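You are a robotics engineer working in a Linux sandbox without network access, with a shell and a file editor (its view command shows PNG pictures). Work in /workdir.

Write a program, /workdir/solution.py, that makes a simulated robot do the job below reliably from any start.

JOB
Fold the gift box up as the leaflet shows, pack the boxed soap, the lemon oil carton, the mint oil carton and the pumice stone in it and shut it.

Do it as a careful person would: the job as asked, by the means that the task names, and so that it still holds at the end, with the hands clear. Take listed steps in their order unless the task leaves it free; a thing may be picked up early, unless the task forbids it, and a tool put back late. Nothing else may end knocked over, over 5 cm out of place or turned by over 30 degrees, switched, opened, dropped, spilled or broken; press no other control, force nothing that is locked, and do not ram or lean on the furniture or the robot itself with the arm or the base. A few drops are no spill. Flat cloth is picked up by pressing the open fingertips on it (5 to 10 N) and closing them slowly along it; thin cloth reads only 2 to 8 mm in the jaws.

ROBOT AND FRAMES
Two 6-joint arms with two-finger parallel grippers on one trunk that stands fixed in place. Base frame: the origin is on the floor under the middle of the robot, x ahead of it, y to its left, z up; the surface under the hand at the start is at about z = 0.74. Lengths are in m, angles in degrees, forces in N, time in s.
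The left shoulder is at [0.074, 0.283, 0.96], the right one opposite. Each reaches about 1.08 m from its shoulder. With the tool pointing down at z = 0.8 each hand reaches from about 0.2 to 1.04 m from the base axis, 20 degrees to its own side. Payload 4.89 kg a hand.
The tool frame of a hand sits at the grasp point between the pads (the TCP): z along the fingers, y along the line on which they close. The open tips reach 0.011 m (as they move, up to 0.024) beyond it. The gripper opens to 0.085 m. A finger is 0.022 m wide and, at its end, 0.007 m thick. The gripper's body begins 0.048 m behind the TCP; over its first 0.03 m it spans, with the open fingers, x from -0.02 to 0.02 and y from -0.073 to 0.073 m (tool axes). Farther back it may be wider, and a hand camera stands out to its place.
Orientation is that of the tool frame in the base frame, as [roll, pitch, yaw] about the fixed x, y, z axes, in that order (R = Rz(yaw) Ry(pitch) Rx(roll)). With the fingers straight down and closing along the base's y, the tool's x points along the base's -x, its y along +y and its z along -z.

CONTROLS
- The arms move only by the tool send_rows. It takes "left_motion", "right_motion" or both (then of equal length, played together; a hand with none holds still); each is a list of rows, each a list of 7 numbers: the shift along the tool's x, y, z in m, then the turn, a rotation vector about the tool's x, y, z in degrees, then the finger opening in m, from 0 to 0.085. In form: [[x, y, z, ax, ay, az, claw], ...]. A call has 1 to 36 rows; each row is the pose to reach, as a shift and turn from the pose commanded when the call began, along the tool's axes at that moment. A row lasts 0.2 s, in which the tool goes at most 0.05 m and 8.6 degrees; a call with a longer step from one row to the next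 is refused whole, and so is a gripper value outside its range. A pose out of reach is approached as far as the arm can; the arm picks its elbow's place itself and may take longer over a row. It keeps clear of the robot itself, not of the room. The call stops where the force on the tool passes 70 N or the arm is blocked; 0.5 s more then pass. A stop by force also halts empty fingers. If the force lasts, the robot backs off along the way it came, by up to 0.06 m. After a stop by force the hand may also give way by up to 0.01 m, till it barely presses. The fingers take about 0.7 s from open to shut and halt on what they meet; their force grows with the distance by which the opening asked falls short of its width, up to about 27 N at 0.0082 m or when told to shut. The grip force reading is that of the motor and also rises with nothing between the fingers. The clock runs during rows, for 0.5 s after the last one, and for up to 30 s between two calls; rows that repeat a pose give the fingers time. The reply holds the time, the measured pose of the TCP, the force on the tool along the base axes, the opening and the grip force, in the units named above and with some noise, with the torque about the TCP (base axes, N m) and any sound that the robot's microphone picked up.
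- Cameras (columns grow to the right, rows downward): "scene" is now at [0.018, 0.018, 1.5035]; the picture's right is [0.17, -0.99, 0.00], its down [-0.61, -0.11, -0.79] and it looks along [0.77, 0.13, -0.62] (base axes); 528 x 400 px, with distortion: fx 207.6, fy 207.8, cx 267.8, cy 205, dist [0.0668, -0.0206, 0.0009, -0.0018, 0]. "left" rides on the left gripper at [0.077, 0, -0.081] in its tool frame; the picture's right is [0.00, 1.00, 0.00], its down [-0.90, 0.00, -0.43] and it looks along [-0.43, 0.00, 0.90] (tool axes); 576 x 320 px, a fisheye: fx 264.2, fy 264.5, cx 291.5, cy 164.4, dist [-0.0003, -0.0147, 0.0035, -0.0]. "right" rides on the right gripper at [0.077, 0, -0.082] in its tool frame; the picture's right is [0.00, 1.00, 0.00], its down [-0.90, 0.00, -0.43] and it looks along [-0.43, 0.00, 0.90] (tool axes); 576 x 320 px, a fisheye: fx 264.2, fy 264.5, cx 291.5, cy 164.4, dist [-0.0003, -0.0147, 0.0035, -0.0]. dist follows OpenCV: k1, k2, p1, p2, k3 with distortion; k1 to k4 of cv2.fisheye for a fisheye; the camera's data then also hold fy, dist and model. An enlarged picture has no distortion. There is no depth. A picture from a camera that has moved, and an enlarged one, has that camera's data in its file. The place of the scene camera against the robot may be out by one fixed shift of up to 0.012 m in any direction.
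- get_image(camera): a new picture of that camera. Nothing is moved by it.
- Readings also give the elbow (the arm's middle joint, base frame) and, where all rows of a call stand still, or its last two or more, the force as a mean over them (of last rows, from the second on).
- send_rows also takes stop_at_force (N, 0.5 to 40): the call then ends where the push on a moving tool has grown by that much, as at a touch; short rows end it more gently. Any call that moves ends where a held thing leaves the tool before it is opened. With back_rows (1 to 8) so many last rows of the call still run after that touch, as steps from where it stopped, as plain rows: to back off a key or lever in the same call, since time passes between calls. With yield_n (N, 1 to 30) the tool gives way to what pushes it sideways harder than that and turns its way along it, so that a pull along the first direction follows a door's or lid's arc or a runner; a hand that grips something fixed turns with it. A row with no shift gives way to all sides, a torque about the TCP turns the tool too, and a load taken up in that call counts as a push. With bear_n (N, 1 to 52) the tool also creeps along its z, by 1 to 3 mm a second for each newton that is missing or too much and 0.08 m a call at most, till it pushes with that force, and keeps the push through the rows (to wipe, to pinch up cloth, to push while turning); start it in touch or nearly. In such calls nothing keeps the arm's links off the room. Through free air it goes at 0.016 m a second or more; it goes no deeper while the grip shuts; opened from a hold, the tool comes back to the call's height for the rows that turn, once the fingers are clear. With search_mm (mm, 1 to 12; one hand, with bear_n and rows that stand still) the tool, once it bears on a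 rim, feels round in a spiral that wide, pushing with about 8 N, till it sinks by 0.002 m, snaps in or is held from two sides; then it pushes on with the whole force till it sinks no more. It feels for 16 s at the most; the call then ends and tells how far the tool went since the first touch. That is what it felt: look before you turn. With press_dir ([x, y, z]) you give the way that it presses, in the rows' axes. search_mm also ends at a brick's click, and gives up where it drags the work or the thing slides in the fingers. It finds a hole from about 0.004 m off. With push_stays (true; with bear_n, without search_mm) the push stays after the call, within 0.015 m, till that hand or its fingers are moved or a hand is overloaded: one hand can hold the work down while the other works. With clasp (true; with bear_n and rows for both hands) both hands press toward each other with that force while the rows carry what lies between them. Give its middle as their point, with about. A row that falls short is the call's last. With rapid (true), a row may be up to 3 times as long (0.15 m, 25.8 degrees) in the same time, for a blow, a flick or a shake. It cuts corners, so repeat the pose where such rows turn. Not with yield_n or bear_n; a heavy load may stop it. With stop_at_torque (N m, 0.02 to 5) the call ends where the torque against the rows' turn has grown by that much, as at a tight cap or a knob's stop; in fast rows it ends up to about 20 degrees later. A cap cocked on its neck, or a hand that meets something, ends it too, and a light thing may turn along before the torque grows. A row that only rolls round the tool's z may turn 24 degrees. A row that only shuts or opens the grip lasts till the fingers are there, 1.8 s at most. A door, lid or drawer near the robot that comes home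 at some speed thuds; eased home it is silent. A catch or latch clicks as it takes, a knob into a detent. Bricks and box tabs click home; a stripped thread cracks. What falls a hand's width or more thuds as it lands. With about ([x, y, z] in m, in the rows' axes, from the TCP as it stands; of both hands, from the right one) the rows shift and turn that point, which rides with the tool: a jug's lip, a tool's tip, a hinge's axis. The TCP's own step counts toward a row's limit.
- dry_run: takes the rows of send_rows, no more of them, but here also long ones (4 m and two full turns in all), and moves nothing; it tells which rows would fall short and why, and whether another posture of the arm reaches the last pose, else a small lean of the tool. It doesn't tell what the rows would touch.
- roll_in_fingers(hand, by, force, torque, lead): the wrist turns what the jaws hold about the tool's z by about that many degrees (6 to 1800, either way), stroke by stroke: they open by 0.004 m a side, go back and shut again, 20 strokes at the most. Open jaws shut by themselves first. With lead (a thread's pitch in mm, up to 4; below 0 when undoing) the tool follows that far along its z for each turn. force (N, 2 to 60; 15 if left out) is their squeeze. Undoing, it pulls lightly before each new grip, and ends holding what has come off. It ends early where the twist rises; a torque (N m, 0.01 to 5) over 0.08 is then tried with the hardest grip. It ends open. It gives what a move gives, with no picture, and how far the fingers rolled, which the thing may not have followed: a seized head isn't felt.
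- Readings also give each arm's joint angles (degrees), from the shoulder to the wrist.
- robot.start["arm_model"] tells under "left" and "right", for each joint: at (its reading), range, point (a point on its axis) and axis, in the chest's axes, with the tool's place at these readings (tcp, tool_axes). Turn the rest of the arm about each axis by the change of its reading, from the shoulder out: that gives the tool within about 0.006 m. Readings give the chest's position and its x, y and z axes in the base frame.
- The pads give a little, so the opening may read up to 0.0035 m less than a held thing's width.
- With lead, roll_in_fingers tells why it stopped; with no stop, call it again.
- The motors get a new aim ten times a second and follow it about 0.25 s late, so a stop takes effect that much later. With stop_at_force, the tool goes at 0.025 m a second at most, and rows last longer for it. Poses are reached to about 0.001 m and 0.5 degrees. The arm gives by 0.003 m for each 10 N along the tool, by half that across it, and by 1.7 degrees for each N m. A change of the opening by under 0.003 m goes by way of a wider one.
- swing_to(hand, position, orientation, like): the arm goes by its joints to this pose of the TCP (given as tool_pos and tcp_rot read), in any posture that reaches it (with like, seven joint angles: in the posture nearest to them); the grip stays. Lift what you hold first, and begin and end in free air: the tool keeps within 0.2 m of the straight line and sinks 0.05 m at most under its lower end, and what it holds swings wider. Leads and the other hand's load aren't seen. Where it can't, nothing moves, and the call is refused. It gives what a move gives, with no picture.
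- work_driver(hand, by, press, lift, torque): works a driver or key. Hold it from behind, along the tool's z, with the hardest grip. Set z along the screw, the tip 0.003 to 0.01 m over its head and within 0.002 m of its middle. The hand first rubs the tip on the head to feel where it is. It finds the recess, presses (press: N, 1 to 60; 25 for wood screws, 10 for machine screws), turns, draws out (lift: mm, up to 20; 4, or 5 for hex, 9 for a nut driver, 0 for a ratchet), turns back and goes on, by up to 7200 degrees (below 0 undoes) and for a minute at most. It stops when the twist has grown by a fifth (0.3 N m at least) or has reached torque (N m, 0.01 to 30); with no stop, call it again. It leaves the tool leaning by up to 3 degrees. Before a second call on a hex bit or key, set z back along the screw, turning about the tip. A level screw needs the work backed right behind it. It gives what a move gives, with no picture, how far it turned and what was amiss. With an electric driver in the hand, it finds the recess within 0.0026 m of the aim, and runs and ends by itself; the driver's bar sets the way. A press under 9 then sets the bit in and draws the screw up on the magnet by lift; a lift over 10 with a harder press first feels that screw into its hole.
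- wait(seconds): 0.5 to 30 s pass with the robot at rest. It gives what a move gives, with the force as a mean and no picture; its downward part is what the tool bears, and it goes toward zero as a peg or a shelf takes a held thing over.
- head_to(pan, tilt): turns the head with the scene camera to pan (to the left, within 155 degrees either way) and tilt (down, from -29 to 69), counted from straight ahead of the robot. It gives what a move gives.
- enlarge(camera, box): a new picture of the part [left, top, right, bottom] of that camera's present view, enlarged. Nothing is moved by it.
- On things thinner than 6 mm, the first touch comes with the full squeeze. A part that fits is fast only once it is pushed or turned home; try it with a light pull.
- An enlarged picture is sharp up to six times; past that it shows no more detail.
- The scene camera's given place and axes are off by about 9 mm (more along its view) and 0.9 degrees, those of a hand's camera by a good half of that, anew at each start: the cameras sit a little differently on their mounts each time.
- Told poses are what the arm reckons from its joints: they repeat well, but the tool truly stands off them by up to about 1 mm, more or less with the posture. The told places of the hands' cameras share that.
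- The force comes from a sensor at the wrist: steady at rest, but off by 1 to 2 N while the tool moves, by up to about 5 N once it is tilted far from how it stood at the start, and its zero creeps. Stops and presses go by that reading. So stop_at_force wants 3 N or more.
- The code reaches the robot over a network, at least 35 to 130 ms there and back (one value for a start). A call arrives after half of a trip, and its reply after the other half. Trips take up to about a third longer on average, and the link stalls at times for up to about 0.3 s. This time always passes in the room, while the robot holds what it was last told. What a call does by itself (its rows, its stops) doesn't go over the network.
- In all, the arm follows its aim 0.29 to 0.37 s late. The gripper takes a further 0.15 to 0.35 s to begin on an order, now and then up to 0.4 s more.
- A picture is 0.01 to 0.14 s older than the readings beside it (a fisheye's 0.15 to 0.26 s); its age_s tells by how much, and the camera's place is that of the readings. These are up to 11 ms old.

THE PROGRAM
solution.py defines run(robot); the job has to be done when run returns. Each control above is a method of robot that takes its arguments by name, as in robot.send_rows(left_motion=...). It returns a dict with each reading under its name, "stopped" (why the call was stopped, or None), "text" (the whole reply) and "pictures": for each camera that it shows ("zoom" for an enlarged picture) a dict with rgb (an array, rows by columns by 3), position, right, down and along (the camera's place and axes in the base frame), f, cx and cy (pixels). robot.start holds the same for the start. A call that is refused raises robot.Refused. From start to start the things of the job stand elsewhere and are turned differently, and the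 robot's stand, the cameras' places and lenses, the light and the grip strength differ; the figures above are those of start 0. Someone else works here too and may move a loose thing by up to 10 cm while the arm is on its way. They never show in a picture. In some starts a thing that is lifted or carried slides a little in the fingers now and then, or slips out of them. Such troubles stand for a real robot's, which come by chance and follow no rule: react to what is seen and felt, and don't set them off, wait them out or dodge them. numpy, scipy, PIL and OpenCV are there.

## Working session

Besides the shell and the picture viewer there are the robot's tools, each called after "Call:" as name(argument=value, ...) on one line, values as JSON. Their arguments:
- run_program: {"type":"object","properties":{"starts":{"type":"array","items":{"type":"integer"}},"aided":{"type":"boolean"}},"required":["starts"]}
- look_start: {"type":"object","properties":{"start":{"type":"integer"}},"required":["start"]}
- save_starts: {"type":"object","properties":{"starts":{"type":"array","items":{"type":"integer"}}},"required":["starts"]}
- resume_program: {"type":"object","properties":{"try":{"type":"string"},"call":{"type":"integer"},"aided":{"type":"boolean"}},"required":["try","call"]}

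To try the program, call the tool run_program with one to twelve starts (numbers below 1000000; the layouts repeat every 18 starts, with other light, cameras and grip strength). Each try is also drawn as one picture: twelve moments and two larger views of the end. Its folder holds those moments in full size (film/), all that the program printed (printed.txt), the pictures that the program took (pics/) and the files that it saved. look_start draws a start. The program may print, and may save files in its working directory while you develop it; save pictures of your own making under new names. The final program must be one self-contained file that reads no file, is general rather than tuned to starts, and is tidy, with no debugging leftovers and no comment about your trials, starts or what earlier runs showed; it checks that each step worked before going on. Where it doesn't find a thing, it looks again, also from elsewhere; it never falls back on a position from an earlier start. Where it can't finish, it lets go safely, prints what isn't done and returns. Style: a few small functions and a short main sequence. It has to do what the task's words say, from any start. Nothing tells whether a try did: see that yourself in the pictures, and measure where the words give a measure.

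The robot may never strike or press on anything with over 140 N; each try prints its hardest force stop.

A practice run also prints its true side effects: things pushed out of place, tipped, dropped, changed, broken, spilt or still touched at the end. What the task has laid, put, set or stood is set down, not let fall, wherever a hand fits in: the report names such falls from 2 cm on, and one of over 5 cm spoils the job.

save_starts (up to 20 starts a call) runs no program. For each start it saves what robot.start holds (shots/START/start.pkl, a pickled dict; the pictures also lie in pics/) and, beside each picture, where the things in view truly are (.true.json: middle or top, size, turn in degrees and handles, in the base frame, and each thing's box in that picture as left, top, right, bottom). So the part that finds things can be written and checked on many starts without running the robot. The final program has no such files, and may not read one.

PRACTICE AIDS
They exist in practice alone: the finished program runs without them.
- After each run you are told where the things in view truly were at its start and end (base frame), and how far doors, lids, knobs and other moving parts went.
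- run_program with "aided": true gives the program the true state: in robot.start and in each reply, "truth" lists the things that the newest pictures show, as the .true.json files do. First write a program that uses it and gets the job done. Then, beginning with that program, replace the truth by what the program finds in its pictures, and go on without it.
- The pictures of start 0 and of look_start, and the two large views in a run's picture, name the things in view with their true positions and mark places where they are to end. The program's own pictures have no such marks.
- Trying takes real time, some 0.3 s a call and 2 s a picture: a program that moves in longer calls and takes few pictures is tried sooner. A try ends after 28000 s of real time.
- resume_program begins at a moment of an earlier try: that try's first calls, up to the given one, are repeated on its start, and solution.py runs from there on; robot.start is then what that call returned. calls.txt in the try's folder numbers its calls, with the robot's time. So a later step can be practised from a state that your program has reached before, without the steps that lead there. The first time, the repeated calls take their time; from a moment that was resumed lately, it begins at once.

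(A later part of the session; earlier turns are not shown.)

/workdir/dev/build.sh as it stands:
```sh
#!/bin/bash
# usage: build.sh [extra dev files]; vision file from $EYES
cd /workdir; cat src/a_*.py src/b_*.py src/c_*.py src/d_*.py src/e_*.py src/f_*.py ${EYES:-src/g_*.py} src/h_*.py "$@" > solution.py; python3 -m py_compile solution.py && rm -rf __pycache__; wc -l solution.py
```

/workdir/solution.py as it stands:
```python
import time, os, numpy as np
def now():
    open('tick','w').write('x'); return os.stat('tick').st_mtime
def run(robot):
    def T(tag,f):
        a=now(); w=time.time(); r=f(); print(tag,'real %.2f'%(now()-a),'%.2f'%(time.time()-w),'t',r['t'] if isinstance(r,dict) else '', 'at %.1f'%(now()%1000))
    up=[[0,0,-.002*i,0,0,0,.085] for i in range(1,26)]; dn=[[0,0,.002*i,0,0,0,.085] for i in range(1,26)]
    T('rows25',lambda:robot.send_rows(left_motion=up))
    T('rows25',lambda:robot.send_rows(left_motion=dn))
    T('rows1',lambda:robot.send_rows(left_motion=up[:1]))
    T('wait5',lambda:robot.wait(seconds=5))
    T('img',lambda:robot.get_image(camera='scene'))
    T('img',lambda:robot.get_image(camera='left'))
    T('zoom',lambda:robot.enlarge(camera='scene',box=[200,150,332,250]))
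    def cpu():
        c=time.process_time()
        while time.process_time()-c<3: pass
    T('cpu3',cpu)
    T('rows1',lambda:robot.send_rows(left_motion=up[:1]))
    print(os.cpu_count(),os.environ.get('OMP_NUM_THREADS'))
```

```bash
cd /workdir; cat src/e_actions.py src/f_steps.py
```

```text
# ---------------------------------------------------------------- folding

def pin(job, hand, at, newtons):
    """Presses the box to the table until this hand is moved again."""
    hand.travel(backed(raised(at, 6), 75))
    job.confirm()
    if hand.touch(raised(at, 6), 8, 5):
        raise Trouble("the hand met something on its way down")
    hand.press(-Z, newtons, 1, push_stays=True)


def lift_edge(hand, length):
    """Feels for the table and a flat panel's free edge, and lifts the edge.  Returns where it was."""
    start = corner_at(length + 8, 0, 1, yaw=SKEW)
    hand.travel(raised(start, 75))
    hand.fly([raised(start, 7)])
    level = hand.where().tip[2] + 0.7 if hand.touch(raised(start, -3), 3) else -0.5
    hand.go([raised(start, level)], 5)
    if not hand.touch(corner_at(length - 8, level, 1, yaw=SKEW), 1.5):
        raise Trouble("the edge of a panel was not felt")
    edge = length + 8 + hand.where().tip[0] - start.tip[0]
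    hand.go(lift_path(length, edge, level), 20)
    hand.go(carry_path(length, edge, level), 20)
    return edge


def crease(name, length, top, newtons, job, hand, _):
    """Bends a panel up to the angle `top`; pressing it there for a while makes the crease keep."""
    hand, shift = hand.within(panel_frame(name)), 0.0
    first = 62 if length < 60 else 44
    if job.shape[name] < 25:
        shift = lift_edge(hand, length) - length
    else:
        first = min(first, job.shape[name] - 10)
        behind = corner_at(length + 15, 12, -1, lean=25)
        hand.travel(raised(behind, 65))
        hand.fly([behind])
    hand.go([push_pose(length, angle, shift) for angle in (*np.arange(first, top, 8), top)], 12)
    if newtons:
        hand.press(np.array([-sin(top), 0, cos(top)]), newtons, 5)
    leave = [push_pose(length, angle, shift) for angle in (135, 120, 105, 90, 75, 60) if angle <= top]
    hand.fly(leave + [raised(push_pose(length + 12, 55), 45)])


def fold_ear(s, t, job, hand, _):
    approach, push, bend, leave = ear_paths(s, t)
    hand.travel(approach[0])
    hand.fly(approach[1:])
    hand.go(push, 6)
    hand.go(bend, 5)
    job.arms.wait(4)
    hand.fly(leave, 10)


def roll_in(job, hand, _):
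    """Rolls the inner wall over the ears and presses its tabs home."""
    approach, rise, over, squeeze = roll_paths()
    hand.travel(approach[0])
    hand.fly(approach[1:])
    hand.go(rise, 8)
    hand.go(over, 4)
    hand.go([at for at in squeeze for _ in range(3)], 4)
    hand.grip(0)
    hand.grip(30)
    over_rim = pose((0, -68, 52), down(0))
    hand.fly([opened(raised(over_rim, 15), 30)] + [raised(over_rim, 15)] * 4 + [over_rim])
    hand.press(-Z, 20, 3)
    hand.fly([raised(over_rim, 50)])


def raise_back(job, hand, _):
    """Swings the back wall up by one of the lid's wings."""
    s = (-1, 1)[hand.way // 2]
    hand.travel(backed(wing_grip(s, 0, 30), 60))
    hand.fly([wing_grip(s, 0, 30)])
    if hand.grip(0) < 0.8:
        hand.grip(30)
        raise Trouble("the lid's wing was missed")
    hand.go([wing_grip(s, back) for back in range(5, 91, 5)], 20)
    job.arms.wait(4)
    hand.go([wing_grip(s, back) for back in range(85, 54, -5)], 20)
    hand.grip(30)
    hand.fly([backed(wing_grip(s, 55, 30), 60)])


def shut(job, back_hand, front_hand):
    """One hand folds the lid over while the other stops the box and then tucks the flap in."""
    approach, over = lid_paths()
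    stop = front_push((0, -74, 38), 35)
    aside = front_push((0, -100, 38), 35)
    front_hand.travel(raised(aside, 55))
    back_hand.travel(approach[0])
    job.confirm()
    front_hand.fly([aside, stop])
    back_hand.fly(approach[1:])
    back_hand.go(over, 8)
    front_hand.fly([aside, pose((0, -120, 125), down(-90, 18))])
    back_hand, front_hand = (hand.within(on_table(0, -7, 0)) for hand in (back_hand, front_hand))
    back_hand.go([lid_straddle(62, 70)], 2)
    front_hand.fly([flap_push(60, 35, 29, 20)])
    front_hand.go([flap_push(*at) for at in ((60, 45, 29), (60, 60, 27), (60, 75, 25), (61, 90, 23), (62, 108, 21))], 3)
    for lid, radius, width in ((66, 21, 67), (71, 21, 64), (76, 20, 61), (80, 16, 61)):
        job.arms.move({front_hand.name: front_hand.world([flap_push(lid, 108, radius)] * 2),
                       back_hand.name: back_hand.world([lid_straddle(lid + 1, width)] * 2)}, 3)
    back_hand.go([lid_straddle(84, 61)], 3)
    front_hand.fly([pose((0, -100, 70), down(-90, 18))])
    back_hand.go([lid_straddle(lid, 61) for lid in (86, 90)], 3)
    front_hand.fly([front_push((0, -80, 75), 18), front_push((0, -58, 70), 18), front_push((0, -58, 53), 18)])
    front_hand.press(-Z, 10, 4)
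    front_hand.fly([front_push((0, -58, 110), 18)])
    back_hand.fly([pose((0, 80, 120), lid_straddle(90, 61).axes, 70)], 10)


# ---------------------------------------------------------------- packing

def grips(name):
    """The ways to hold one of the goods, in its frame: across it or by its ends, upright or leaning."""
    length, width, height = GOODS[name].size
    return [pose((0, 0, height - 13), down(yaw + spin, lean, yaw), across)
            for yaw, across in ((0, width), (180, width), (90, length), (270, length))
            for lean in (0, 15, 30) for spin in (0, 180)]


def slot_frames(name):
    return [Frame((*GOODS[name].slot, CARD), turn(Z, yaw)) for yaw in (0, 180)]


def ajar(grip):
    return opened(grip, min(85, grip.width + 26))


def picks(job, name, hand):
    """The grips in which a hand can take one of the goods, each with its margin."""
    others = cKDTree(np.vstack([job.room.tall, job.box(card_points(job.shape)), job.goods_points(but=name)]))
    paths = carried(job.goods[name], stack([stack([ajar(at), raised(ajar(at), 70)]) for at in grips(name)]))
    margins = job.room.freedom(hand, paths, others)[0]
    return [(margin, at) for margin, at in zip(margins, grips(name)) if margin > 0]


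def plan_carry(job, name, hand):
    """The grip and the way round in the slot that leave most to spare."""
    options = []
    for (spare, grip), slot in itertools.product(picks(job, name, hand), slot_frames(name)):
        path = stack([job.box(slot(raised(grip, height))) for height in (0, 70)])
        margin = min(spare, job.room.freedom(hand, stack([path]))[0][0])
        if margin > 0:
            crosswise = grip.width == GOODS[name].size[1]
            options.append((margin + 20 * crosswise - 10 * grip.axes[2, 2], grip, slot))
    if not options:
        raise Trouble(f"the {name} cannot be reached")
    return max(options, key=lambda option: option[0])[1:]


def take(job, name, arm):
    """Grips one of the goods, looking at it again from close by.  Returns the grip and the slot."""
    for _ in range(4):
        grip, slot = plan_carry(job, name, arm)
        expected = job.goods[name]
        job.arms.travel(arm, expected(raised(ajar(grip), 70)))
        if not job.find_good(name, job.eyes.view(arm), 130):
            job.stand_back(arm)
            job.search_goods([name])
        elif effort(place_of(expected), place_of(job.goods[name])) < 0.4:
            break
    else:
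        raise Trouble(f"the {name} is not where it was seen")
    hand = Hand(job.arms, arm, job.goods[name])
    hand.fly([raised(ajar(grip), 65), raised(ajar(grip), 24)])
    if hand.touch(ajar(grip), 6, 6):
        raise Trouble(f"the fingers met something beside the {name}")
    if abs(hand.grip(grip.width - 12) - grip.width) > 6:
        hand.grip(ajar(grip).width)
        raise Trouble(f"the {name} was not gripped squarely")
    return grip, slot


def pack(name, job, hand, _):
    """Carries one of the goods to its slot and sets it down by touch."""
    grip, slot = take(job, name, hand.name)
    holding = job.goods[name].inverse()(job.arms.told[hand.name])
    hand.frame, hand.flip = job.goods[name], False
    hand.fly([raised(holding, 70)], 15, carrying=True)
    for _ in range(3):
        hand.frame = job.box(slot)
        hand.travel(raised(holding, 72), carrying=True)
        if job.glance():
            break
    if job.arms.width(hand.name) < grip.width - 6:
        raise Trouble(f"the {name} slipped out of the fingers")
    hand.frame = job.box(slot)
    hand.fly([raised(holding, 60)], carrying=True)
    hand.touch(raised(holding, -4), 6, 5)
    if hand.where().tip[2] > holding.tip[2] + 12:
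        raise Trouble(f"the {name} does not go down into its place")
    hand.grip(grip.width + 7)
    hand.fly([raised(hand.where(), 80)], 12)
    job.goods[name] = hand.frame


# ---------------------------------------------------------------- sliding the box

def handles(shape):
    """Poses that pinch a side wall, or, while both lie flat, press on one with open fingers."""
    standing = [s for side, s in SIDES.items() if shape[f"{side} side"] > 60]
    if not standing:
        return [pose((112 * s, 0, CARD + 11 * sin(lean)), down(toward + spin, lean, toward), 82)
                for lean in (0, 15, 30) for s in SIDES.values() for toward in (0, 180) for spin in (0, 180)]
    poses = [pose((92.5 * s, 0, 33 - lean / 8), down(toward + spin, lean, toward), 0)
             for lean in (0, 15, 30, 45) for s in standing for toward in (90, 270) for spin in (0, 180)]
    clear = gaps(posture("left", stack(poses)).balls[:, 4:14], cKDTree(card_points(shape))).min(1) > 2
    return list(itertools.compress(poses, clear))


def plan_slide(job, goal):
    """The hand and the handle that take the box farthest toward the goal, and its frames on the way."""
    now, ways = place_of(job.box), handles(job.shape)
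    change = difference(now, goal)
    if ways[0].width:
        change /= max(1, np.hypot(*change[:2]) / 120, abs(change[2]) / 45)
    for part in (1, 0.7, 0.45, 0.25):
        count = int(part * max(np.hypot(*change[:2]) / 10, abs(change[2]) / 3)) + 2
        frames = [on_table(*now + share * change) for share in np.linspace(0, part, count)]
        paths = stack([stack([frame(at) for frame in frames]) for at in ways])
        supported = job.room.depth(paths.tip).min(1) > (50 if ways[0].width else -20)
        margin, hand, way = max((margin * supported[way], hand, -way) for hand in HANDS
                                for way, margin in enumerate(job.room.freedom(hand, paths)[0].clip(0)))
        if margin > 4:
            return hand, ways[-way], frames
    raise Trouble("no hand can slide the box there")


def slide(job, goal):
    name, handle, frames = plan_slide(job, goal)
    hand = Hand(job.arms, name, job.box)
    if handle.width:
        pin(job, hand, handle, 10)
        path = [frame(hand.where()) for frame in frames]
        job.arms.press(name, -Z, 10, path, 5)
    else:
        hand.travel(backed(opened(handle, 24), 65))
        job.confirm()
        hand.fly([opened(handle, 24)], 12)
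        hand.grip(0)
        job.arms.move({name: [frame(handle) for frame in frames]}, 12)
        hand.grip(24)
    job.box = frames[-1]
    job.stand_back(name)


# ---------------------------------------------------------------- the steps of the job

FLOOR_SPOTS = [(x, y, CARD) for x in (0, -35, 35) for y in (0, 32, -25)]
LID_SPOTS = [(x, y, CARD) for x, y in ((0, 180), (-30, 180), (30, 180), (0, 205), (0, 155))]
RIM_SPOTS = [(x, -68, 46) for x in (0, -50, 50)]
FLOOR_SUPPORT = np.array([(x, y, 0) for x in (-80, 80) for y in (-66, 66)], float)
LID_SUPPORT = np.vstack([FLOOR_SUPPORT, [(-80, 235, 0), (80, 235, 0)]])


def stands(name, least, job):
    return job.shape[name] >= least


def is_packed(name, job):
    """Whether one of the goods shows inside the box's walls."""
    for view in job.views:
        rgb, clear, points = view.plan_view(job.box.origin + Z * (CARD + GOODS[name].size[2]), 130, 1.5)
        inside = (abs(job.box.inverse()(points)[..., :2]) < [84, 60]).all(-1)
        if np.sum(is_good(rgb, name) & clear & inside) > 150:
            return True
    return False


def list_steps(job):
    """The steps, in the leaflet's order."""
    steps, shape = [], dict(FLAT)

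    def add(name, action, check, result, leads, spots=None, passing=(), support=FLOOR_SUPPORT, helpers=None, hands=HANDS):
        shapes = [dict(shape), {**shape, **dict(passing)}, {**shape, **result}]
        shape.update(result)
        steps.append(Step(name, action, check, result, stack(leads), holds(spots, shapes) if spots else helpers, support, hands))

    def add_crease(name, length, top, newtons, rest, least, spots=FLOOR_SPOTS, support=FLOOR_SUPPORT):
        start = corner_at(length + 8, 0, 1, yaw=SKEW)
        keys = [raised(start, 75), start, push_pose(length, 60), push_pose(length, top)]
        add(f"fold the {name}", partial(crease, name, length, top, newtons), partial(stands, name, least), {name: rest},
            both_ways([panel_frame(name)(at) for at in keys]), spots, {name: top}, support)

    for side in HANDS:
        add_crease(f"{side} side", 43.3, 143, 11, 83, 72)
    for (s, side), (t, end) in itertools.product(((1, "right"), (-1, "left")), ((-1, "front"), (1, "back"))):
        approach, push, bend, _ = ear_paths(s, t)
        name = f"{side} {end} ear"
        add(f"fold the {name}", partial(fold_ear, s, t), partial(stands, name, 65), {name: 86},
            both_ways([*approach, push[-1], bend[3], bend[-1]]), FLOOR_SPOTS, {name: 150})
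    add_crease("front", 92, 92, 0, 45, 30)
    approach, rise, over, squeeze = roll_paths()
    add("roll the inner wall in", roll_in, partial(stands, "front", 80),
        {"front": 89, "rim": 86, "inner": 93, "left side": 89, "right side": 89, "left front ear": 90, "right front ear": 90},
        both_ways([approach[0], rise[-1], over[-1], squeeze[2], squeeze[-1]]), FLOOR_SPOTS, {"front": 90, "rim": 80})
    for side in HANDS:
        add_crease(f"{side} wing", 35, 140, 8, 84, 72, LID_SPOTS, LID_SUPPORT)
    add_crease("flap", 34.5, 105, 0, 50, 35, LID_SPOTS, LID_SUPPORT)
    swings = [[backed(wing_grip(s, 0, 30), 60)] + [wing_grip(s, back) for back in (0, 30, 60, 90)] for s in (-1, 1)]
    add("raise the back wall", raise_back, partial(stands, "back", 28), {"back": 39},
        both_ways(swings[0]) + both_ways(swings[1]), RIM_SPOTS, {"back": 90})
    for name in GOODS:
        hand = min(HANDS, key=lambda hand: np.linalg.norm(job.goods[name].origin - SHOULDER[hand]))
        leads = [stack([slot(raised(grip, height)) for height in (0, 70)])
                 for _, grip in picks(job, name, hand) for slot in slot_frames(name)]
        add(f"pack the {name}", partial(pack, name), partial(is_packed, name), {}, leads, hands=[hand])
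    approach, over = lid_paths()
    add("shut the box", shut, partial(stands, "lid", 84), {"back": 88, "lid": 92, "flap": 86},
        both_ways([*approach, over[2], over[5], lid_straddle(90, 61)]),
        helpers=stack(both_ways([front_push((0, -74, 38), 35), flap_push(60, 35, 29, 20), flap_push(80, 108, 16)])))
    return steps
```

```bash
cd /workdir; cat src/g_vision.py
```

```text
# ---------------------------------------------------------------- seeing

CARD_COLOUR = np.array([63.0, 122.0, 115.0])
ROOM_COLOUR = np.array([126.0, 123.0, 110.0])
OUTLINES = {name: beads([(x, y, 0) for x, y in panel.outline], 9) for name, panel in PANELS.items()}


def disc(radius):
    return cv2.getStructuringElement(cv2.MORPH_ELLIPSE, (2 * radius + 1,) * 2)


def morph(mask, operation, radius):
    return cv2.morphologyEx(mask.astype(np.uint8), operation, disc(radius)) > 0


def sample(image, pixels):
    return ndimage.map_coordinates(image, pixels[:, ::-1].T, order=1, mode="nearest")


def blobs(mask):
    """The connected parts of a mask, the largest first."""
    count, labels, stats, _ = cv2.connectedComponentsWithStats(mask.astype(np.uint8))
    return [labels == label for label in 1 + np.argsort(-stats[1:, cv2.CC_STAT_AREA])[:12]]


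def shares(rgb):
    """Red, green and blue as parts of a pixel's brightness."""
    return np.moveaxis((rgb + 3) / (rgb + 3).sum(-1, keepdims=True), -1, 0)


def is_card(rgb):
    red, green, blue = shares(rgb)
    return (red < 0.275) & (blue - green < 0.06) & (green - blue < 0.10)


def is_wood(rgb):
    red, green, blue = shares(rgb)
    return (abs(red - blue - 0.185) < 0.06) & (abs(green - 0.34) < 0.016) & (rgb[..., 0] > 50)


def mount(values):
    """A small shift and turn of a camera."""
    return Frame(values[:3], turn(values[3:], 1))


class View:
    """A picture with its camera's place, balanced in colour, and the parts of it that the arms hide."""

    def __init__(self, camera, picture, error, gain, arms):
        self.camera, self.lens, self.arms = camera, picture, arms
        axes = np.column_stack([picture[axis] for axis in ("right", "down", "along")])
        self.told = Frame(1000 * np.array(picture["position"]) - Z * TABLE, Rotation.from_matrix(axes).as_matrix())
        self.place = self.told(mount(error))
        self.rgb = cv2.GaussianBlur(np.float32(picture["rgb"] * gain), (0, 0), 0.7)
        self.clear = self.unhidden()
        self.card = morph(is_card(self.rgb) & self.clear, cv2.MORPH_CLOSE, 2)

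    def project(self, points):
        x, y, z = np.moveaxis(self.place.inverse()(points), -1, 0)
        lens, off_axis = self.lens, np.hypot(x, y) + 1e-9
        if lens.get("model") == "fisheye":
            angle = np.arctan2(off_axis, z)
            scale = angle * np.polyval([*lens["dist"][::-1], 1], np.minimum(angle, 1.5) ** 2) / off_axis
            x, y = x * scale, y * scale
        else:
            x, y = x / np.maximum(z, 1), y / np.maximum(z, 1)
            if "dist" in lens:
                k1, k2, p1, p2, k3 = lens["dist"]
                square = np.minimum(x * x + y * y, 3)
                scale = np.polyval([k3, k2, k1, 1], square) + 2 * p1 * y + 2 * p2 * x
                x, y = x * scale + p2 * square, y * scale + p1 * square
        return np.stack([lens["cx"] + lens["f"] * x, lens["cy"] + lens.get("fy", lens["f"]) * y], axis=-1)

    def fill(self, polygons):
        """A mask of polygons in space."""
        mask = np.zeros(self.rgb.shape[:2], np.uint8)
        for polygon in polygons:
            cv2.fillPoly(mask, [np.int32(np.clip(self.project(polygon), -5000, 5000) * 8)], 1, shift=3)
        return mask > 0

    def unhidden(self):
        def ring(centre, radius):
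            first = unit(np.cross(centre - self.place.origin, self.place.axes[:, 0]))
            second = unit(np.cross(centre - self.place.origin, first))
            return [centre + radius * (first * cos(angle) + second * sin(angle)) for angle in range(0, 360, 20)]
        rings = []
        for hand, balls in self.arms.items():
            radii = BALL_RADII[:4] + 3 if hand == self.camera else BALL_RADII + 14
            rings += [ring(centre, radius) for centre, radius in zip(balls, radii)
                      if self.place.inverse()(centre)[2] > radius]
        clear = ~self.fill(rings) & morph(self.lens["rgb"].max(-1) > 6, cv2.MORPH_ERODE, 3)
        return cv2.erode(np.uint8(clear), disc(2), borderValue=0) > 0

    def plan_view(self, centre, half, step):
        """The picture laid on the level plane through `centre`: its colours, clear parts and points."""
        offsets = np.arange(-half, half, step)
        points = centre + np.stack([*np.meshgrid(offsets, offsets), np.zeros((len(offsets),) * 2)], axis=-1)
        pixels = np.float32(self.project(points))
        return (cv2.remap(self.rgb, pixels, None, cv2.INTER_LINEAR),
                cv2.remap(np.uint8(self.clear), pixels, None, cv2.INTER_NEAREST) > 0, points)

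    def faces(self, box, shape):
        """For each panel, the outline of the face that is turned to the camera, on the flat blank."""
        frames, eye = fold(shape), box.inverse()(self.place.origin)
        return {name: outline + Z * CARD * (frames[name].inverse()(eye)[2] > 0) for name, outline in OUTLINES.items()}

    def silhouette(self, box, shape):
        frames = fold(shape)
        mask = self.fill(box(frames[name](face)) for name, face in self.faces(box, shape).items())
        return morph(mask, cv2.MORPH_CLOSE, 2)

    def mismatch(self, box, shape):
        """The area, in square mm at the box, by which the box so placed and folded differs from the picture."""
        pixel = np.linalg.norm(box.origin - self.place.origin) / self.lens["f"]
        return np.sum((self.silhouette(box, shape) != self.card) & self.clear) * pixel ** 2

    def contour(self, box, shape):
        """For each panel, those points of its outline that bound the box in the clear part of the picture."""
        frames, edge = fold(shape), ~morph(self.silhouette(box, shape), cv2.MORPH_ERODE, 2) & self.clear
        return {name: face[sample(np.float32(edge), self.project(box(frames[name](face)))) > 0.5]
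                for name, face in self.faces(box, shape).items()}

    @cached_property
    def field(self):
        """The distance to the card's edge in pixels, at twice the picture's size; negative on the card."""
        rgb = cv2.resize(self.rgb, None, fx=2, fy=2)
        redness, card = rgb @ np.float32([2, -1, -1]), morph(is_card(rgb), cv2.MORPH_CLOSE, 4)
        halfway = (cv2.erode(redness, disc(6)) + cv2.dilate(redness, disc(6))) / 2
        card = morph(card, cv2.MORPH_ERODE, 2) | morph(card, cv2.MORPH_DILATE, 3) & (redness < halfway)
        card = np.uint8(morph(card, cv2.MORPH_CLOSE, 4))
        outside, inside = (cv2.distanceTransform(mask, cv2.DIST_L2, 5) for mask in (1 - card, card))
        return cv2.GaussianBlur(outside - inside, (0, 0), 1.5) / 2

    def misses(self, contour, box, frames):
        points = np.vstack([frames[name](points) for name, points in contour.items()])
        return sample(self.field, 2 * self.project(box(points)) + 0.5)


def fit_card(views, model, values, spreads, scales):
    """Adjusts the values, from which `model` makes a box and its shape, till its contour fits the views."""
    def misses(values):
        box, shape = model(values)
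        frames = fold(shape)
        return np.concatenate([view.misses(contour, box, frames) for view, contour in zip(views, contours)])

    expected = values = np.array(values, float)
    spreads = np.array(spreads, float)
    for scale in scales:
        contours = [view.contour(*model(values)) for view in views]
        miss = misses(values)
        slopes = np.array([misses(values + step) - miss for step in 0.05 * np.eye(len(values))]) / 0.05
        weighted = slopes / (1 + (miss / scale) ** 2) ** 2 / (2 * scale ** 2)
        values = values - np.linalg.solve(weighted @ slopes.T + np.diag(spreads ** -2.0),
                                          weighted @ miss + (values - expected) / spreads ** 2)
    return values, np.mean(abs(misses(values)) < 2.5) if len(miss) > 30 else 0.0


def fit_box(views, box, shape):
    """The box's place and crease angles, and the part of its contour that fits."""
    def model(values):
        return on_table(*values[:3]), {**shape, **dict(zip(bent, values[3:]))}
    bent = [name for name, angle in shape.items() if abs(angle) > 3 or "ear" in name and shape[PANELS[name].parent] > 3]
    values, fitting = fit_card(views, model, [*place_of(box), *(shape[name] for name in bent)],
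                               [20, 20, 8] + [4] * len(bent), (8, 4, 2, 1, 1))
    return *model(values), fitting


def search_box(view, shape):
    """The rough place of the box anywhere in a view, or None."""
    _, _, points = view.plan_view(np.zeros(3), 1400, 6)
    on_card = sample(np.float32(view.card), view.project(points.reshape(-1, 3))).reshape(points.shape[:2]) > 0.5
    on_card &= view.place.inverse()(points)[..., 2] > 0.6 * np.linalg.norm(points - view.place.origin, axis=-1)
    found = []
    for blob in blobs(morph(on_card, cv2.MORPH_OPEN, 3))[:2]:
        seen, middle = view.project(points[blob]).mean(0), points[blob].mean(0)
        slope = (view.project(middle + [X, Y]) - view.project(middle)).T
        for yaw in range(0, 360, 10):
            shift = np.linalg.solve(slope, seen - np.argwhere(view.silhouette(on_table(*middle[:2], yaw), shape)).mean(0)[::-1])
            box = on_table(*middle[:2] + shift, yaw)
            found.append((view.mismatch(box, shape), box))
    fits = [fit_box([view], box, shape) for _, box in sorted(found, key=lambda option: option[0])[:5]]
    return min((box for box, _, fitting in fits if fitting > 0.75), key=lambda box: view.mismatch(box, shape), default=None)


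def search_room(view, box):
    """The table's near edge and what stands on it, and the middle of the board with the goods."""
    rgb, clear, points = view.plan_view(box.origin, 900, 5)
    blank = sample(np.float32(view.silhouette(box, FLAT)), view.project(points.reshape(-1, 3))).reshape(clear.shape) > 0
    wood = blobs(morph(is_wood(rgb) & clear, cv2.MORPH_OPEN, 2) | blank)[0] & ~blank
    corners = cv2.boxPoints(cv2.minAreaRect(np.float32(points[wood][:, :2])))
    normal = max(unit(corners - np.roll(corners, 1, axis=0)), key=lambda side: side @ box.origin[:2])
    # The table's front face shows as a strip before its edge.
    offset = np.percentile(points[wood][:, :2] @ normal, 0.3) + 20
    table = cv2.fillConvexPoly(np.zeros(wood.shape, np.uint8), np.int32((corners - points[0, 0, :2]) / 5), 1)
    covered = morph(table, cv2.MORPH_ERODE, 10) & clear & ~is_wood(rgb) & ~morph(blank, cv2.MORPH_DILATE, 2)
    obstacles, board = [], None
    for blob in blobs(morph(morph(covered, cv2.MORPH_OPEN, 2), cv2.MORPH_CLOSE, 6)):
        if board is None and np.sum(is_good(rgb, "boxed soap")[blob]) > 20:
            blob = ndimage.binary_fill_holes(blob)
            board, heights = points[blob].mean(0), [0, BOARD]
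        else:
            blob, heights = blob & ~morph(blob, cv2.MORPH_ERODE, 2), range(0, 301, 20)
        obstacles += [points[::2, ::2][blob[::2, ::2]] + Z * height for height in heights]
    if board is None:
        raise Trouble("the board with the goods is not in sight")
    return Room(normal, offset, np.vstack(obstacles)), board + Z * BOARD


def is_good(rgb, name):
    """The pixels that have the colour of one of the goods."""
    red, green, blue = shares(rgb)
    lit = rgb.sum(-1) > 110
    colours = {"boxed soap": (red - green > 0.09) & (blue > green - 0.015) & lit,
               "lemon oil carton": (green - blue > 0.2) & (red > green) & lit,
               "mint oil carton": (green - blue > 0.11) & (green - red > 0.13) & lit}
    if name in colours:
        return colours[name]
    cartons = morph(np.any(list(colours.values()), axis=0), cv2.MORPH_CLOSE, 14)
    light = np.where(is_card(rgb), np.float32(190), rgb[..., 0])
    shade = light / cv2.morphologyEx(cv2.blur(light, (5, 5)), cv2.MORPH_CLOSE, np.ones((55, 55)))
    grey = (abs(red - blue) < 0.07) & (abs(red - green) < 0.05) & lit & (shade < 0.84)
    return morph(grey & ~morph(cartons, cv2.MORPH_DILATE, 5), cv2.MORPH_OPEN, 5)


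def fit_good(view, name, outline):
    """The place of a good whose outline, laid on the level of its top, is this; and the misfit."""
    (length, width, height), top = GOODS[name].size, outline[0, 2]
    radius = GOODS[name].rounding
    ways = np.array([heading(angle) for angle in range(0, 360, 15)])
    foot = (view.place.origin - outline.mean(0)) * height / (view.place.origin[2] - top + height)
    reach = (outline @ ways.T).max(0) - np.maximum(ways @ foot, 0)
    middle = 2 * reach @ ways / len(ways)
    yaws = np.arange(180)
    angles = np.arange(0, 360, 15) - yaws[:, None]
    misses = reach - ways @ middle - radius - (length / 2 - radius) * abs(cos(angles)) - (width / 2 - radius) * abs(sin(angles))
    misfits = np.hypot(misses.std(1), misses.mean(1) / 2)
    return misfits.min(), Frame(middle + Z * (top - height), turn(Z, yaws[misfits.argmin()]))


def search_good(view, name, around, half):
    """The frame of one of the goods that stands near `around` and at its level, or None."""
    rgb, clear, points = view.plan_view(around + Z * GOODS[name].size[2], half, 1.5)
    mask = morph(morph(is_good(rgb, name) & clear, cv2.MORPH_OPEN, 1), cv2.MORPH_CLOSE, 7)
    found = [fit_good(view, name, points[blob]) for blob in blobs(mask) if blob.sum() > 200]
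    misfit, frame = min(found, key=lambda option: option[0], default=(np.inf, None))
    return frame if misfit < 4 else None


class Eyes:
    """Takes pictures, and knows how each camera sits on its mount and tints what it sees."""

    def __init__(self, robot, arms):
        self.robot, self.arms = robot, arms
        self.errors = dict.fromkeys(("scene", *HANDS), np.zeros(6))
        self.gains, self.wide = {}, None

    def view(self, camera, picture=None):
        picture = picture or self.robot.get_image(camera=camera)["pictures"][camera]
        gain = self.gains.get(camera, ROOM_COLOUR / np.median(picture["rgb"], (0, 1)) if camera == "scene" else 1)
        return View(camera, picture, self.errors[camera], gain, {hand: self.arms.balls(hand) for hand in HANDS})

    def renewed(self, view):
        """The same picture, with what has been learnt of its camera since."""
        return View(view.camera, view.lens, self.errors[view.camera], self.gains.get(view.camera, 1), view.arms)

    def overview(self):
        self.wide = self.view("scene")
        return self.wide

    def close_up(self, points):
        """An enlarged picture from the scene camera that takes these points in."""
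        pixels, size = self.wide.project(points), np.array(self.wide.rgb.shape[1::-1])
        half = size * min(0.5, max((np.ptp(pixels, axis=0) + 22) / size) / 2)
        middle = np.clip((pixels.min(0) + pixels.max(0)) / 2, half, size - half)
        reply = self.robot.enlarge(camera="scene", box=[int(edge) for edge in (*middle - half, *middle + half)])
        return self.view("scene", reply["pictures"]["zoom"])

    def balanced(self, view, box):
        """The same picture, with its camera's tint taken out by the known colour of the card."""
        blank = morph(view.silhouette(box, FLAT), cv2.MORPH_ERODE, 3) & view.clear
        if blank.any() and view.camera not in self.gains:
            self.gains[view.camera] = CARD_COLOUR / np.median(view.lens["rgb"][blank], axis=0)
        return self.renewed(view)

    def calibrate(self, views, box):
        """Fits the flat blank's place and the errors of all mounts to views from several sides."""
        def model(values):
            self.errors = dict(zip(self.errors, values[3:].reshape(-1, 6)))
            for view in views:
                view.place = view.told(mount(self.errors[view.camera]))
            return on_table(*values[:3]), FLAT
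        spreads = [60, 60, 5] + [9, 9, 12, 0.9, 0.9, 0.9] + [5, 5, 6, 0.5, 0.5, 0.5] * 2
        values, fitting = fit_card(views, model, [*place_of(box), *np.zeros(18)], spreads,
                                   (30, 20, 12, 8, 4, 2, 1, 1, 1))
        return model(values)[0], fitting
```

```bash
cd /workdir; cat src/h_main.py dev/trace.py dev/v.py dev/sheet.py; nproc; free -g
```

```text
# ---------------------------------------------------------------- the job

class Job:
    """The arms, the cameras and all that is known of the room, the box and the goods."""

    def __init__(self, robot):
        self.robot, self.arms = robot, Arms(robot)
        self.eyes = Eyes(robot, self.arms)
        self.room = self.box = None
        self.shape, self.goods, self.views = dict(FLAT), {}, []

    def survey(self):
        """Finds the blank, the table and the goods, turning the head to other sides if need be."""
        pan, tilt = self.robot.start["head pan, tilt"]
        for attempt, swing in enumerate((0, 0, -25, 25, -55, 55)):
            if attempt:
                self.robot.head_to(pan=pan + swing, tilt=(tilt + 42) / 2)
            for hand in HANDS:
                side = (pan + swing) / 2 - 54 * SIDES[hand]
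                self.arms.travel(hand, pose(680 * heading(side) + 290 * Z, down(180), 85))
            try:
                return self.take_stock()
            except Trouble as trouble:
                print(f"survey: {trouble}")
        raise Trouble("the things of the job were not found")

    def take_stock(self):
        """Looks at the blank from several sides, which also tells how the cameras sit."""
        eyes = self.eyes
        wide = eyes.overview()
        self.box = search_box(wide, FLAT)
        if not self.box:
            raise Trouble("the blank is not in sight")
        wide = eyes.balanced(wide, self.box)
        self.room, board = search_room(wide, self.box)
        views = [eyes.close_up(self.box(card_points(FLAT)))]
        goods_view = eyes.close_up(board + 150 * np.array([X, -X, Y, -Y]))
        near = min(HANDS, key=lambda hand: np.linalg.norm(self.box.origin - SHOULDER[hand]))
        for hand in (near, other(near)):
            self.note_things()
            if hand == near:
                inward = bearing(self.box.origin) + 100 * SIDES[hand]
                self.arms.travel(hand, pose(self.box((0, 40, 215)) + 50 * heading(inward), down(inward), 85))
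                views.append(eyes.balanced(eyes.view(hand), self.box))
            self.stand_back(hand)
            views.append(eyes.balanced(eyes.view(hand), self.box))
        self.box, fitting = eyes.calibrate(views, self.box)
        if fitting < 0.85:
            raise Trouble("the views of the blank disagree")
        eyes.wide = eyes.renewed(wide)
        self.room, board = search_room(eyes.wide, self.box)
        self.goods = {name: Frame(board) for name in GOODS}
        self.search_goods([name for name in GOODS if not self.find_good(name, eyes.renewed(goods_view), 170)])

    def goods_points(self, but=None):
        return np.vstack([np.empty((0, 3))] + [frame(block_points(GOODS[name].size))
                                               for name, frame in self.goods.items() if name != but])

    def note_things(self):
        card = self.box(card_points(self.shape))
        self.arms.things = cKDTree(np.vstack([self.room.obstacles.data, card, self.goods_points()]))

    def stand_back(self, *hands):
        """Takes hands to where they hide nothing and their cameras see the box."""
        self.note_things()
        for hand in hands:
            ahead = unit(self.box.origin)
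            offset = -120 * ahead - 300 * SIDES[hand] * np.cross(Z, ahead)
            self.arms.travel(hand, pose(self.box.origin + offset + 270 * Z, down(bearing(offset), 18), 85))

    def look(self, before=None):
        """With the hands clear, finds the box and how far its creases have come from the angles `before`."""
        before = before or {}
        shapes = [{**self.shape, **{name: angle + part * (self.shape[name] - angle) for name, angle in before.items()}}
                  for part in ((1, 0.5, 0) if before else (1,))]
        outline = np.vstack([card_points(shape) for shape in shapes])
        hand_views = [self.eyes.view(hand) for hand in HANDS]
        for attempt in range(4):
            self.views = [self.eyes.close_up(self.box(outline)), *hand_views]
            fits = [fit_box(self.views, self.box, shape) for shape in shapes]
            scores = [sum(view.mismatch(box, shape) for view in self.views) + 150 * index
                      for index, (box, shape, _) in enumerate(fits)]
            box, shape, fitting = fits[np.argmin(scores)]
            if fitting > 0.72:
                self.box = box
                self.shape.update({name: shape[name] for name in before})
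                return self.note_things()
            self.box = search_box(self.eyes.overview(), shapes[attempt % len(shapes)]) or self.box
        raise Trouble("the box is not to be made out")

    def glance(self):
        """With a hand over the box, tells whether it still stands where it did; if not, notes where it went."""
        view = self.eyes.close_up(self.box(card_points(self.shape)))
        box, _, fitting = fit_box([view], self.box, self.shape)
        if fitting > 0.6 and np.hypot(*(box.origin - self.box.origin)[:2]) < 5:
            return True
        if fitting <= 0.6:
            box = search_box(self.eyes.overview(), self.shape)
        if not box:
            return not view.clear[view.silhouette(self.box, self.shape)].mean() > 0.5
        self.box = box
        self.note_things()
        return False

    def confirm(self):
        if not self.glance():
            raise Trouble("the box is no longer where it stood")

    def find_good(self, name, view, half):
        """Looks for one of the goods round its last known place, on the board or off it."""
        last = self.goods[name]
        frame = search_good(view, name, last.origin, half)
        if frame:
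            level = BOARD if self.room.ground.query(frame.origin[:2])[0] < 9 else 0
            frame = search_good(view, name, frame.origin * [1, 1, 0] + Z * level, 75)
        if frame:
            yaw = place_of(last)[2]
            self.goods[name] = Frame(frame.origin, turn(Z, yaw + wrap(place_of(frame)[2] - yaw, 180)))
            self.note_things()
        return bool(frame)

    def search_goods(self, names):
        """Looks farther afield for goods, with each camera in turn."""
        for name in names:
            around = self.goods[name].origin + np.array([X, -X, Y, -Y])[:, None] * [[180], [380]]
            views = [partial(self.eyes.close_up, around[:, 0]), partial(self.eyes.close_up, around[:, 1]),
                     *(partial(self.eyes.view, hand) for hand in HANDS)]
            if not any(self.find_good(name, view(), 450) for view in views):
                raise Trouble(f"the {name} is not in sight")

    def make_room(self, steps):
        """Slides the box, where need be, to a place at which the next steps can be done."""
        if self.room.margins(steps[:1], place_of(self.box), 6):
            return
        outline = card_points(self.shape)
        goal, margins = self.room.work_place(steps, outline, place_of(self.box))
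        for _ in range(6):
            slide(self, self.room.slide_toward(outline, place_of(self.box), goal))
            self.look()
            if len(self.room.margins(steps, place_of(self.box), min(15, min(margins) - 4))) >= len(margins):
                return
            if effort(place_of(self.box), goal) < 0.1:
                return

    def attempt(self, step):
        choice = self.room.choose(step, self.box)
        if choice.margin <= 0:
            raise Trouble("it is out of reach")
        lead = Hand(self.arms, choice.hand, self.box, choice.lead)
        helper = Hand(self.arms, other(choice.hand), self.box)
        if step.helpers is not None and step.helpers.tip.shape[1] == 1:
            pin(self, helper, pick(step.helpers, (choice.helper, 0)), 22)
        else:
            helper.flip = choice.helper == 1
        step.action(self, lead, helper)
        self.shape.update(step.result)
        self.stand_back(lead.name, *[helper.name] * (step.helpers is not None))

    def do_next(self, steps):
        """Does the first of the steps, and again until it is seen to have worked."""
        step = steps[0]
        for _ in range(4):
            before = {name: self.shape[name] for name in step.result}
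            try:
                self.make_room(steps)
                self.attempt(step)
            except Trouble as trouble:
                print(f"{step.name}: {trouble}")
                self.stand_back(*HANDS)
                self.shape.update(step.result)
            self.look(before)
            if step.check(self):
                return
        raise Trouble(f"could not {step.name}")


def run(robot):
    job, steps = Job(robot), []
    try:
        job.survey()
        steps = list_steps(job)
        while steps:
            job.do_next(steps)
            steps.pop(0)
        print("The box is folded, packed and shut.")
    except (Trouble, robot.Refused) as trouble:
        print(f"Stopped: {trouble}.  Not done:", ", ".join(step.name for step in steps) or "everything")

def _trace():
    import pickle, time, traceback, os
    G=globals(); T={}; fresh={}; N=[0]; t0=time.time(); J=[]; LIMIT=G.get('LIMIT',1900); MAXFAIL=G.get('MAXFAIL',3); fails=[0]
    TN={'front':'front wall','rim':'wall top','inner':'inner wall','back':'back wall','lid':'lid','flap':'lid flap'}
    for s in HANDS: TN.update({f'{s} side':f'{s} side',f'{s} front ear':f'{s} front ear',f'{s} back ear':f'{s} back ear',f'{s} wing':f'{s} lid wing'})
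    ab=lambda n:''.join(w[0] for w in n.split()) if ' ' in n else n[:3]
    tp=lambda t:np.array([t['centre'][0]*1000,t['centre'][1]*1000,t['yaw']])
    log=open('log.txt','w'); f=lambda a:' '.join('%.1f'%x for x in a)
    def P(*a): print(*a,file=log,flush=True)
    G['P']=P
    def say(*a): P('!!',*a); print(*a) if 'Stopped' in str(a) or 'The box is' in str(a) else 0
    class Proxy:
        def __init__(s,r): s.r,s.start,s.Refused=r,r.start,r.Refused
        def __getattr__(s,k):
            def call(**a):
                if time.time()-t0>LIMIT: P('TIME LIMIT'); raise SystemExit
                r=getattr(s.r,k)(**a); N[0]+=1
                for t in r.get('truth',[]): T[t['name']]=fresh[t['name']]=t
                if k=='send_rows':
                    h=[h for h in HANDS if h+'_motion' in a]
                    if J and J[0].box:
                        A=J[0].arms; old=A.reply; A.reply=r; B=J[0].box
                        P(f"     #{N[0]} {r['t']:.0f}s n{len(a[h[0]+'_motion'])}",*[f"{x[0]} {f(B.inverse()(A.measured(x).tip))} w{A.width(x):.1f} F {f(A.force(x)@B.axes)}" for x in h],(r['stopped'] or '')[:110],r.get('heard') or '',
                          ' '.join(f"{ab(n)}={t['now']:.0f}" for n in J[1:] and J[1].result or () for t in r.get('truth',[]) if t['name']=='gift box '+TN[n])); A.reply=old
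                return r
            return call
    def wrap_(cls,name,after=None,before=None):
        o=getattr(cls,name)
        def w(self,*a,**k):
            if before: before(self,*a)
            r=o(self,*a,**k)
            if after: after(self,r,*a)
            return r
        setattr(cls,name,w)
    def err(box): return f(difference(tp(T['gift box']),place_of(box))) if 'gift box' in T else ''
    def dump(tag,job,views,**k):
        pickle.dump(dict(views=[(v.camera,v.lens,v.arms) for v in views],errors=job.eyes.errors,gains=job.eyes.gains,box=place_of(job.box),shape=dict(job.shape),truth=dict(T),**k),open(f'{N[0]:03d}_{tag}.pkl','wb'))
    def state(job):
        return dict(errors=job.eyes.errors,gains=job.eyes.gains,box=place_of(job.box),shape=dict(job.shape),wide=(job.eyes.wide.lens,job.eyes.wide.arms),room=(job.room.normal[:2],job.room.offset,np.array(job.room.obstacles.data)),goods={n:(g.origin,g.axes) for n,g in job.goods.items()},widths={h:job.arms.told[h].width for h in HANDS})
    def looked(job,r,*a):
        P(f"  look #{N[0]} at",f(place_of(job.box)),'err',err(job.box),'fit %.2f'%fit_box(job.views,job.box,job.shape)[2],' '.join(f"{ab(n)}={x:.0f}/{fresh.get('gift box '+TN[n],{}).get('now',np.nan):.0f}" for n,x in job.shape.items() if abs(x)>2))
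        dump('look',job,job.views,before=a[0] if a else None); fresh.clear()
    wrap_(Job,'look',looked)
    wrap_(Job,'glance',lambda job,r:P('  glance',r,'err',err(job.box)))
    def good(job,r,name,view,half):
        d=difference(tp(T[name]),place_of(job.goods[name])) if name in T else np.zeros(3); d[2]=wrap(d[2],180)
        P('  good',name,view.camera,r,'err',f(d),'z',job.goods[name].origin[2]); dump('good',job,[view],name=name,at=job.goods[name].origin)
    wrap_(Job,'find_good',good)
    def cal(e,r,views,box): P('  calibrated err',err(r[0]),'fit %.2f'%r[1],{k:f(v) for k,v in e.errors.items()}); dump('cal',J[0],views+[e.wide])
    wrap_(Eyes,'calibrate',cal)
    wrap_(Job,'survey',before=lambda job:J.append(job),after=lambda job,r:P('  room',round(bearing(job.room.normal)),round(job.room.offset),len(job.room.obstacles.data)))
    def att(job,step):
        c=job.room.choose(step,job.box); h=''; J[1:]=[step]
        if c.helper is not None:
            z=-step.helpers.axes[c.helper,0][:,2]; h=f'{f(step.helpers.tip[c.helper,0,:2])} to {bearing(z):.0f} lean {np.degrees(np.arccos(z[2])):.0f}'
        P(f'== #{N[0]} real {time.time()-t0:.0f} cpu {time.process_time():.0f}',step.name,'%.0f'%c.margin,c.hand,c.lead,h)
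        pickle.dump(dict(state(job),step=step.name),open(f'{N[0]:03d}_state.pkl','wb'))
        if G.get('STOP_AT') and step.name.startswith(G['STOP_AT']): raise SystemExit
        fails[0]+=J[2:3]==[] and last[0]==step.name; last[0]=step.name
        if fails[0]>MAXFAIL: P('TOO MANY FAILS'); raise SystemExit
    last=[None]; wrap_(Job,'attempt',before=att)
    wrap_(Room,'work_place',lambda room,r,*a:P(f'  goal cpu {time.process_time():.0f}',f(r[0]),np.round(r[1])))
    ps=plan_slide
    def plan(job,goal):
        r=ps(job,goal); P('  slide',r[0],f(r[1].tip),'toward',f(goal),'to',f(place_of(r[2][-1]))); return r
    G['plan_slide']=plan
    real_print=print
    def pr(*a,**k):
        if k: return real_print(*a,**k)
        P('!!',*a); real_print(str(' '.join(map(str,a)))[:110])
    G['print']=pr
    r0=run
    def run_(robot):
        try: r0(Proxy(robot))
        except SystemExit: pass
        except Exception: P(traceback.format_exc()); real_print(traceback.format_exc()[-400:])
        real_print('last:',last[0],'real %.0f'%(time.time()-t0))
    G['run']=run_
_trace()
import os; os.environ['OMP_NUM_THREADS']='1'; os.environ['OPENBLAS_NUM_THREADS']='1'
import glob,pickle,json,time,sys
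for f in sorted(glob.glob('/workdir/src/*.py')): exec(compile(open(f).read(),f,'exec'))
from PIL import Image
np.set_printoptions(precision=1,suppress=True,linewidth=170)
def shot(i):
    s=pickle.load(open(f'/workdir/shots/{i}/start.pkl','rb'))
    T={t['name']:t for c in ('scene','left','right') for t in json.load(open(f'/workdir/shots/{i}/pics/000_{c}.true.json'))['things']}
    class R: start=s
    return s,T,Arms(R)
def tplace(t): return np.array([t['centre'][0]*1000,t['centre'][1]*1000,t['yaw']])
def sheet(ims,nc,path='/workdir/dev/o.png',scale=1):
    ims=[cv2.resize(np.uint8(np.clip(m,0,255)),None,fx=scale,fy=scale,interpolation=cv2.INTER_AREA if scale<1 else cv2.INTER_NEAREST) for m in ims]
    h=max(m.shape[0] for m in ims); w=max(m.shape[1] for m in ims); W=Image.new('RGB',(w*nc,h*((len(ims)+nc-1)//nc)))
    for i,m in enumerate(ims): W.paste(Image.fromarray(m),(w*(i%nc),h*(i//nc)))
    W.save(path)
import sys,glob,os
from PIL import Image,ImageDraw
d=sys.argv[1] if len(sys.argv)>1 and sys.argv[1]!='-' else max(glob.glob('runs/*'),key=os.path.getmtime)
sc=float(sys.argv[2]) if len(sys.argv)>2 else .75
f=[x for x in sorted(glob.glob(d+'/pics/*.png')) if not os.path.basename(x).startswith('000') and not x.endswith('scene.png')]
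if len(sys.argv)>3: f=eval('f['+sys.argv[3]+']')
w,h=int(528*sc),int(400*sc); nc=min(len(f),max(1,1600//w))
W=Image.new('RGB',(w*nc,h*((len(f)+nc-1)//nc)))
for i,x in enumerate(f):
    m=Image.open(x); m.thumbnail((w,h)); ImageDraw.Draw(m).text((3,3),os.path.basename(x)[:-4],fill='yellow'); W.paste(m,(w*(i%nc),h*(i//nc)))
W.save('dev/o.png'); print(d,len(f))
2
               total        used        free      shared  buff/cache   available
Mem:               3           0           3           0           0           3
Swap:              0           0           0
```

```bash
cd /workdir; printf 'LIMIT=700\n' > dev/opt.py; dev/build.sh dev/opt.py dev/trace.py
```

```text
1641 solution.py
```

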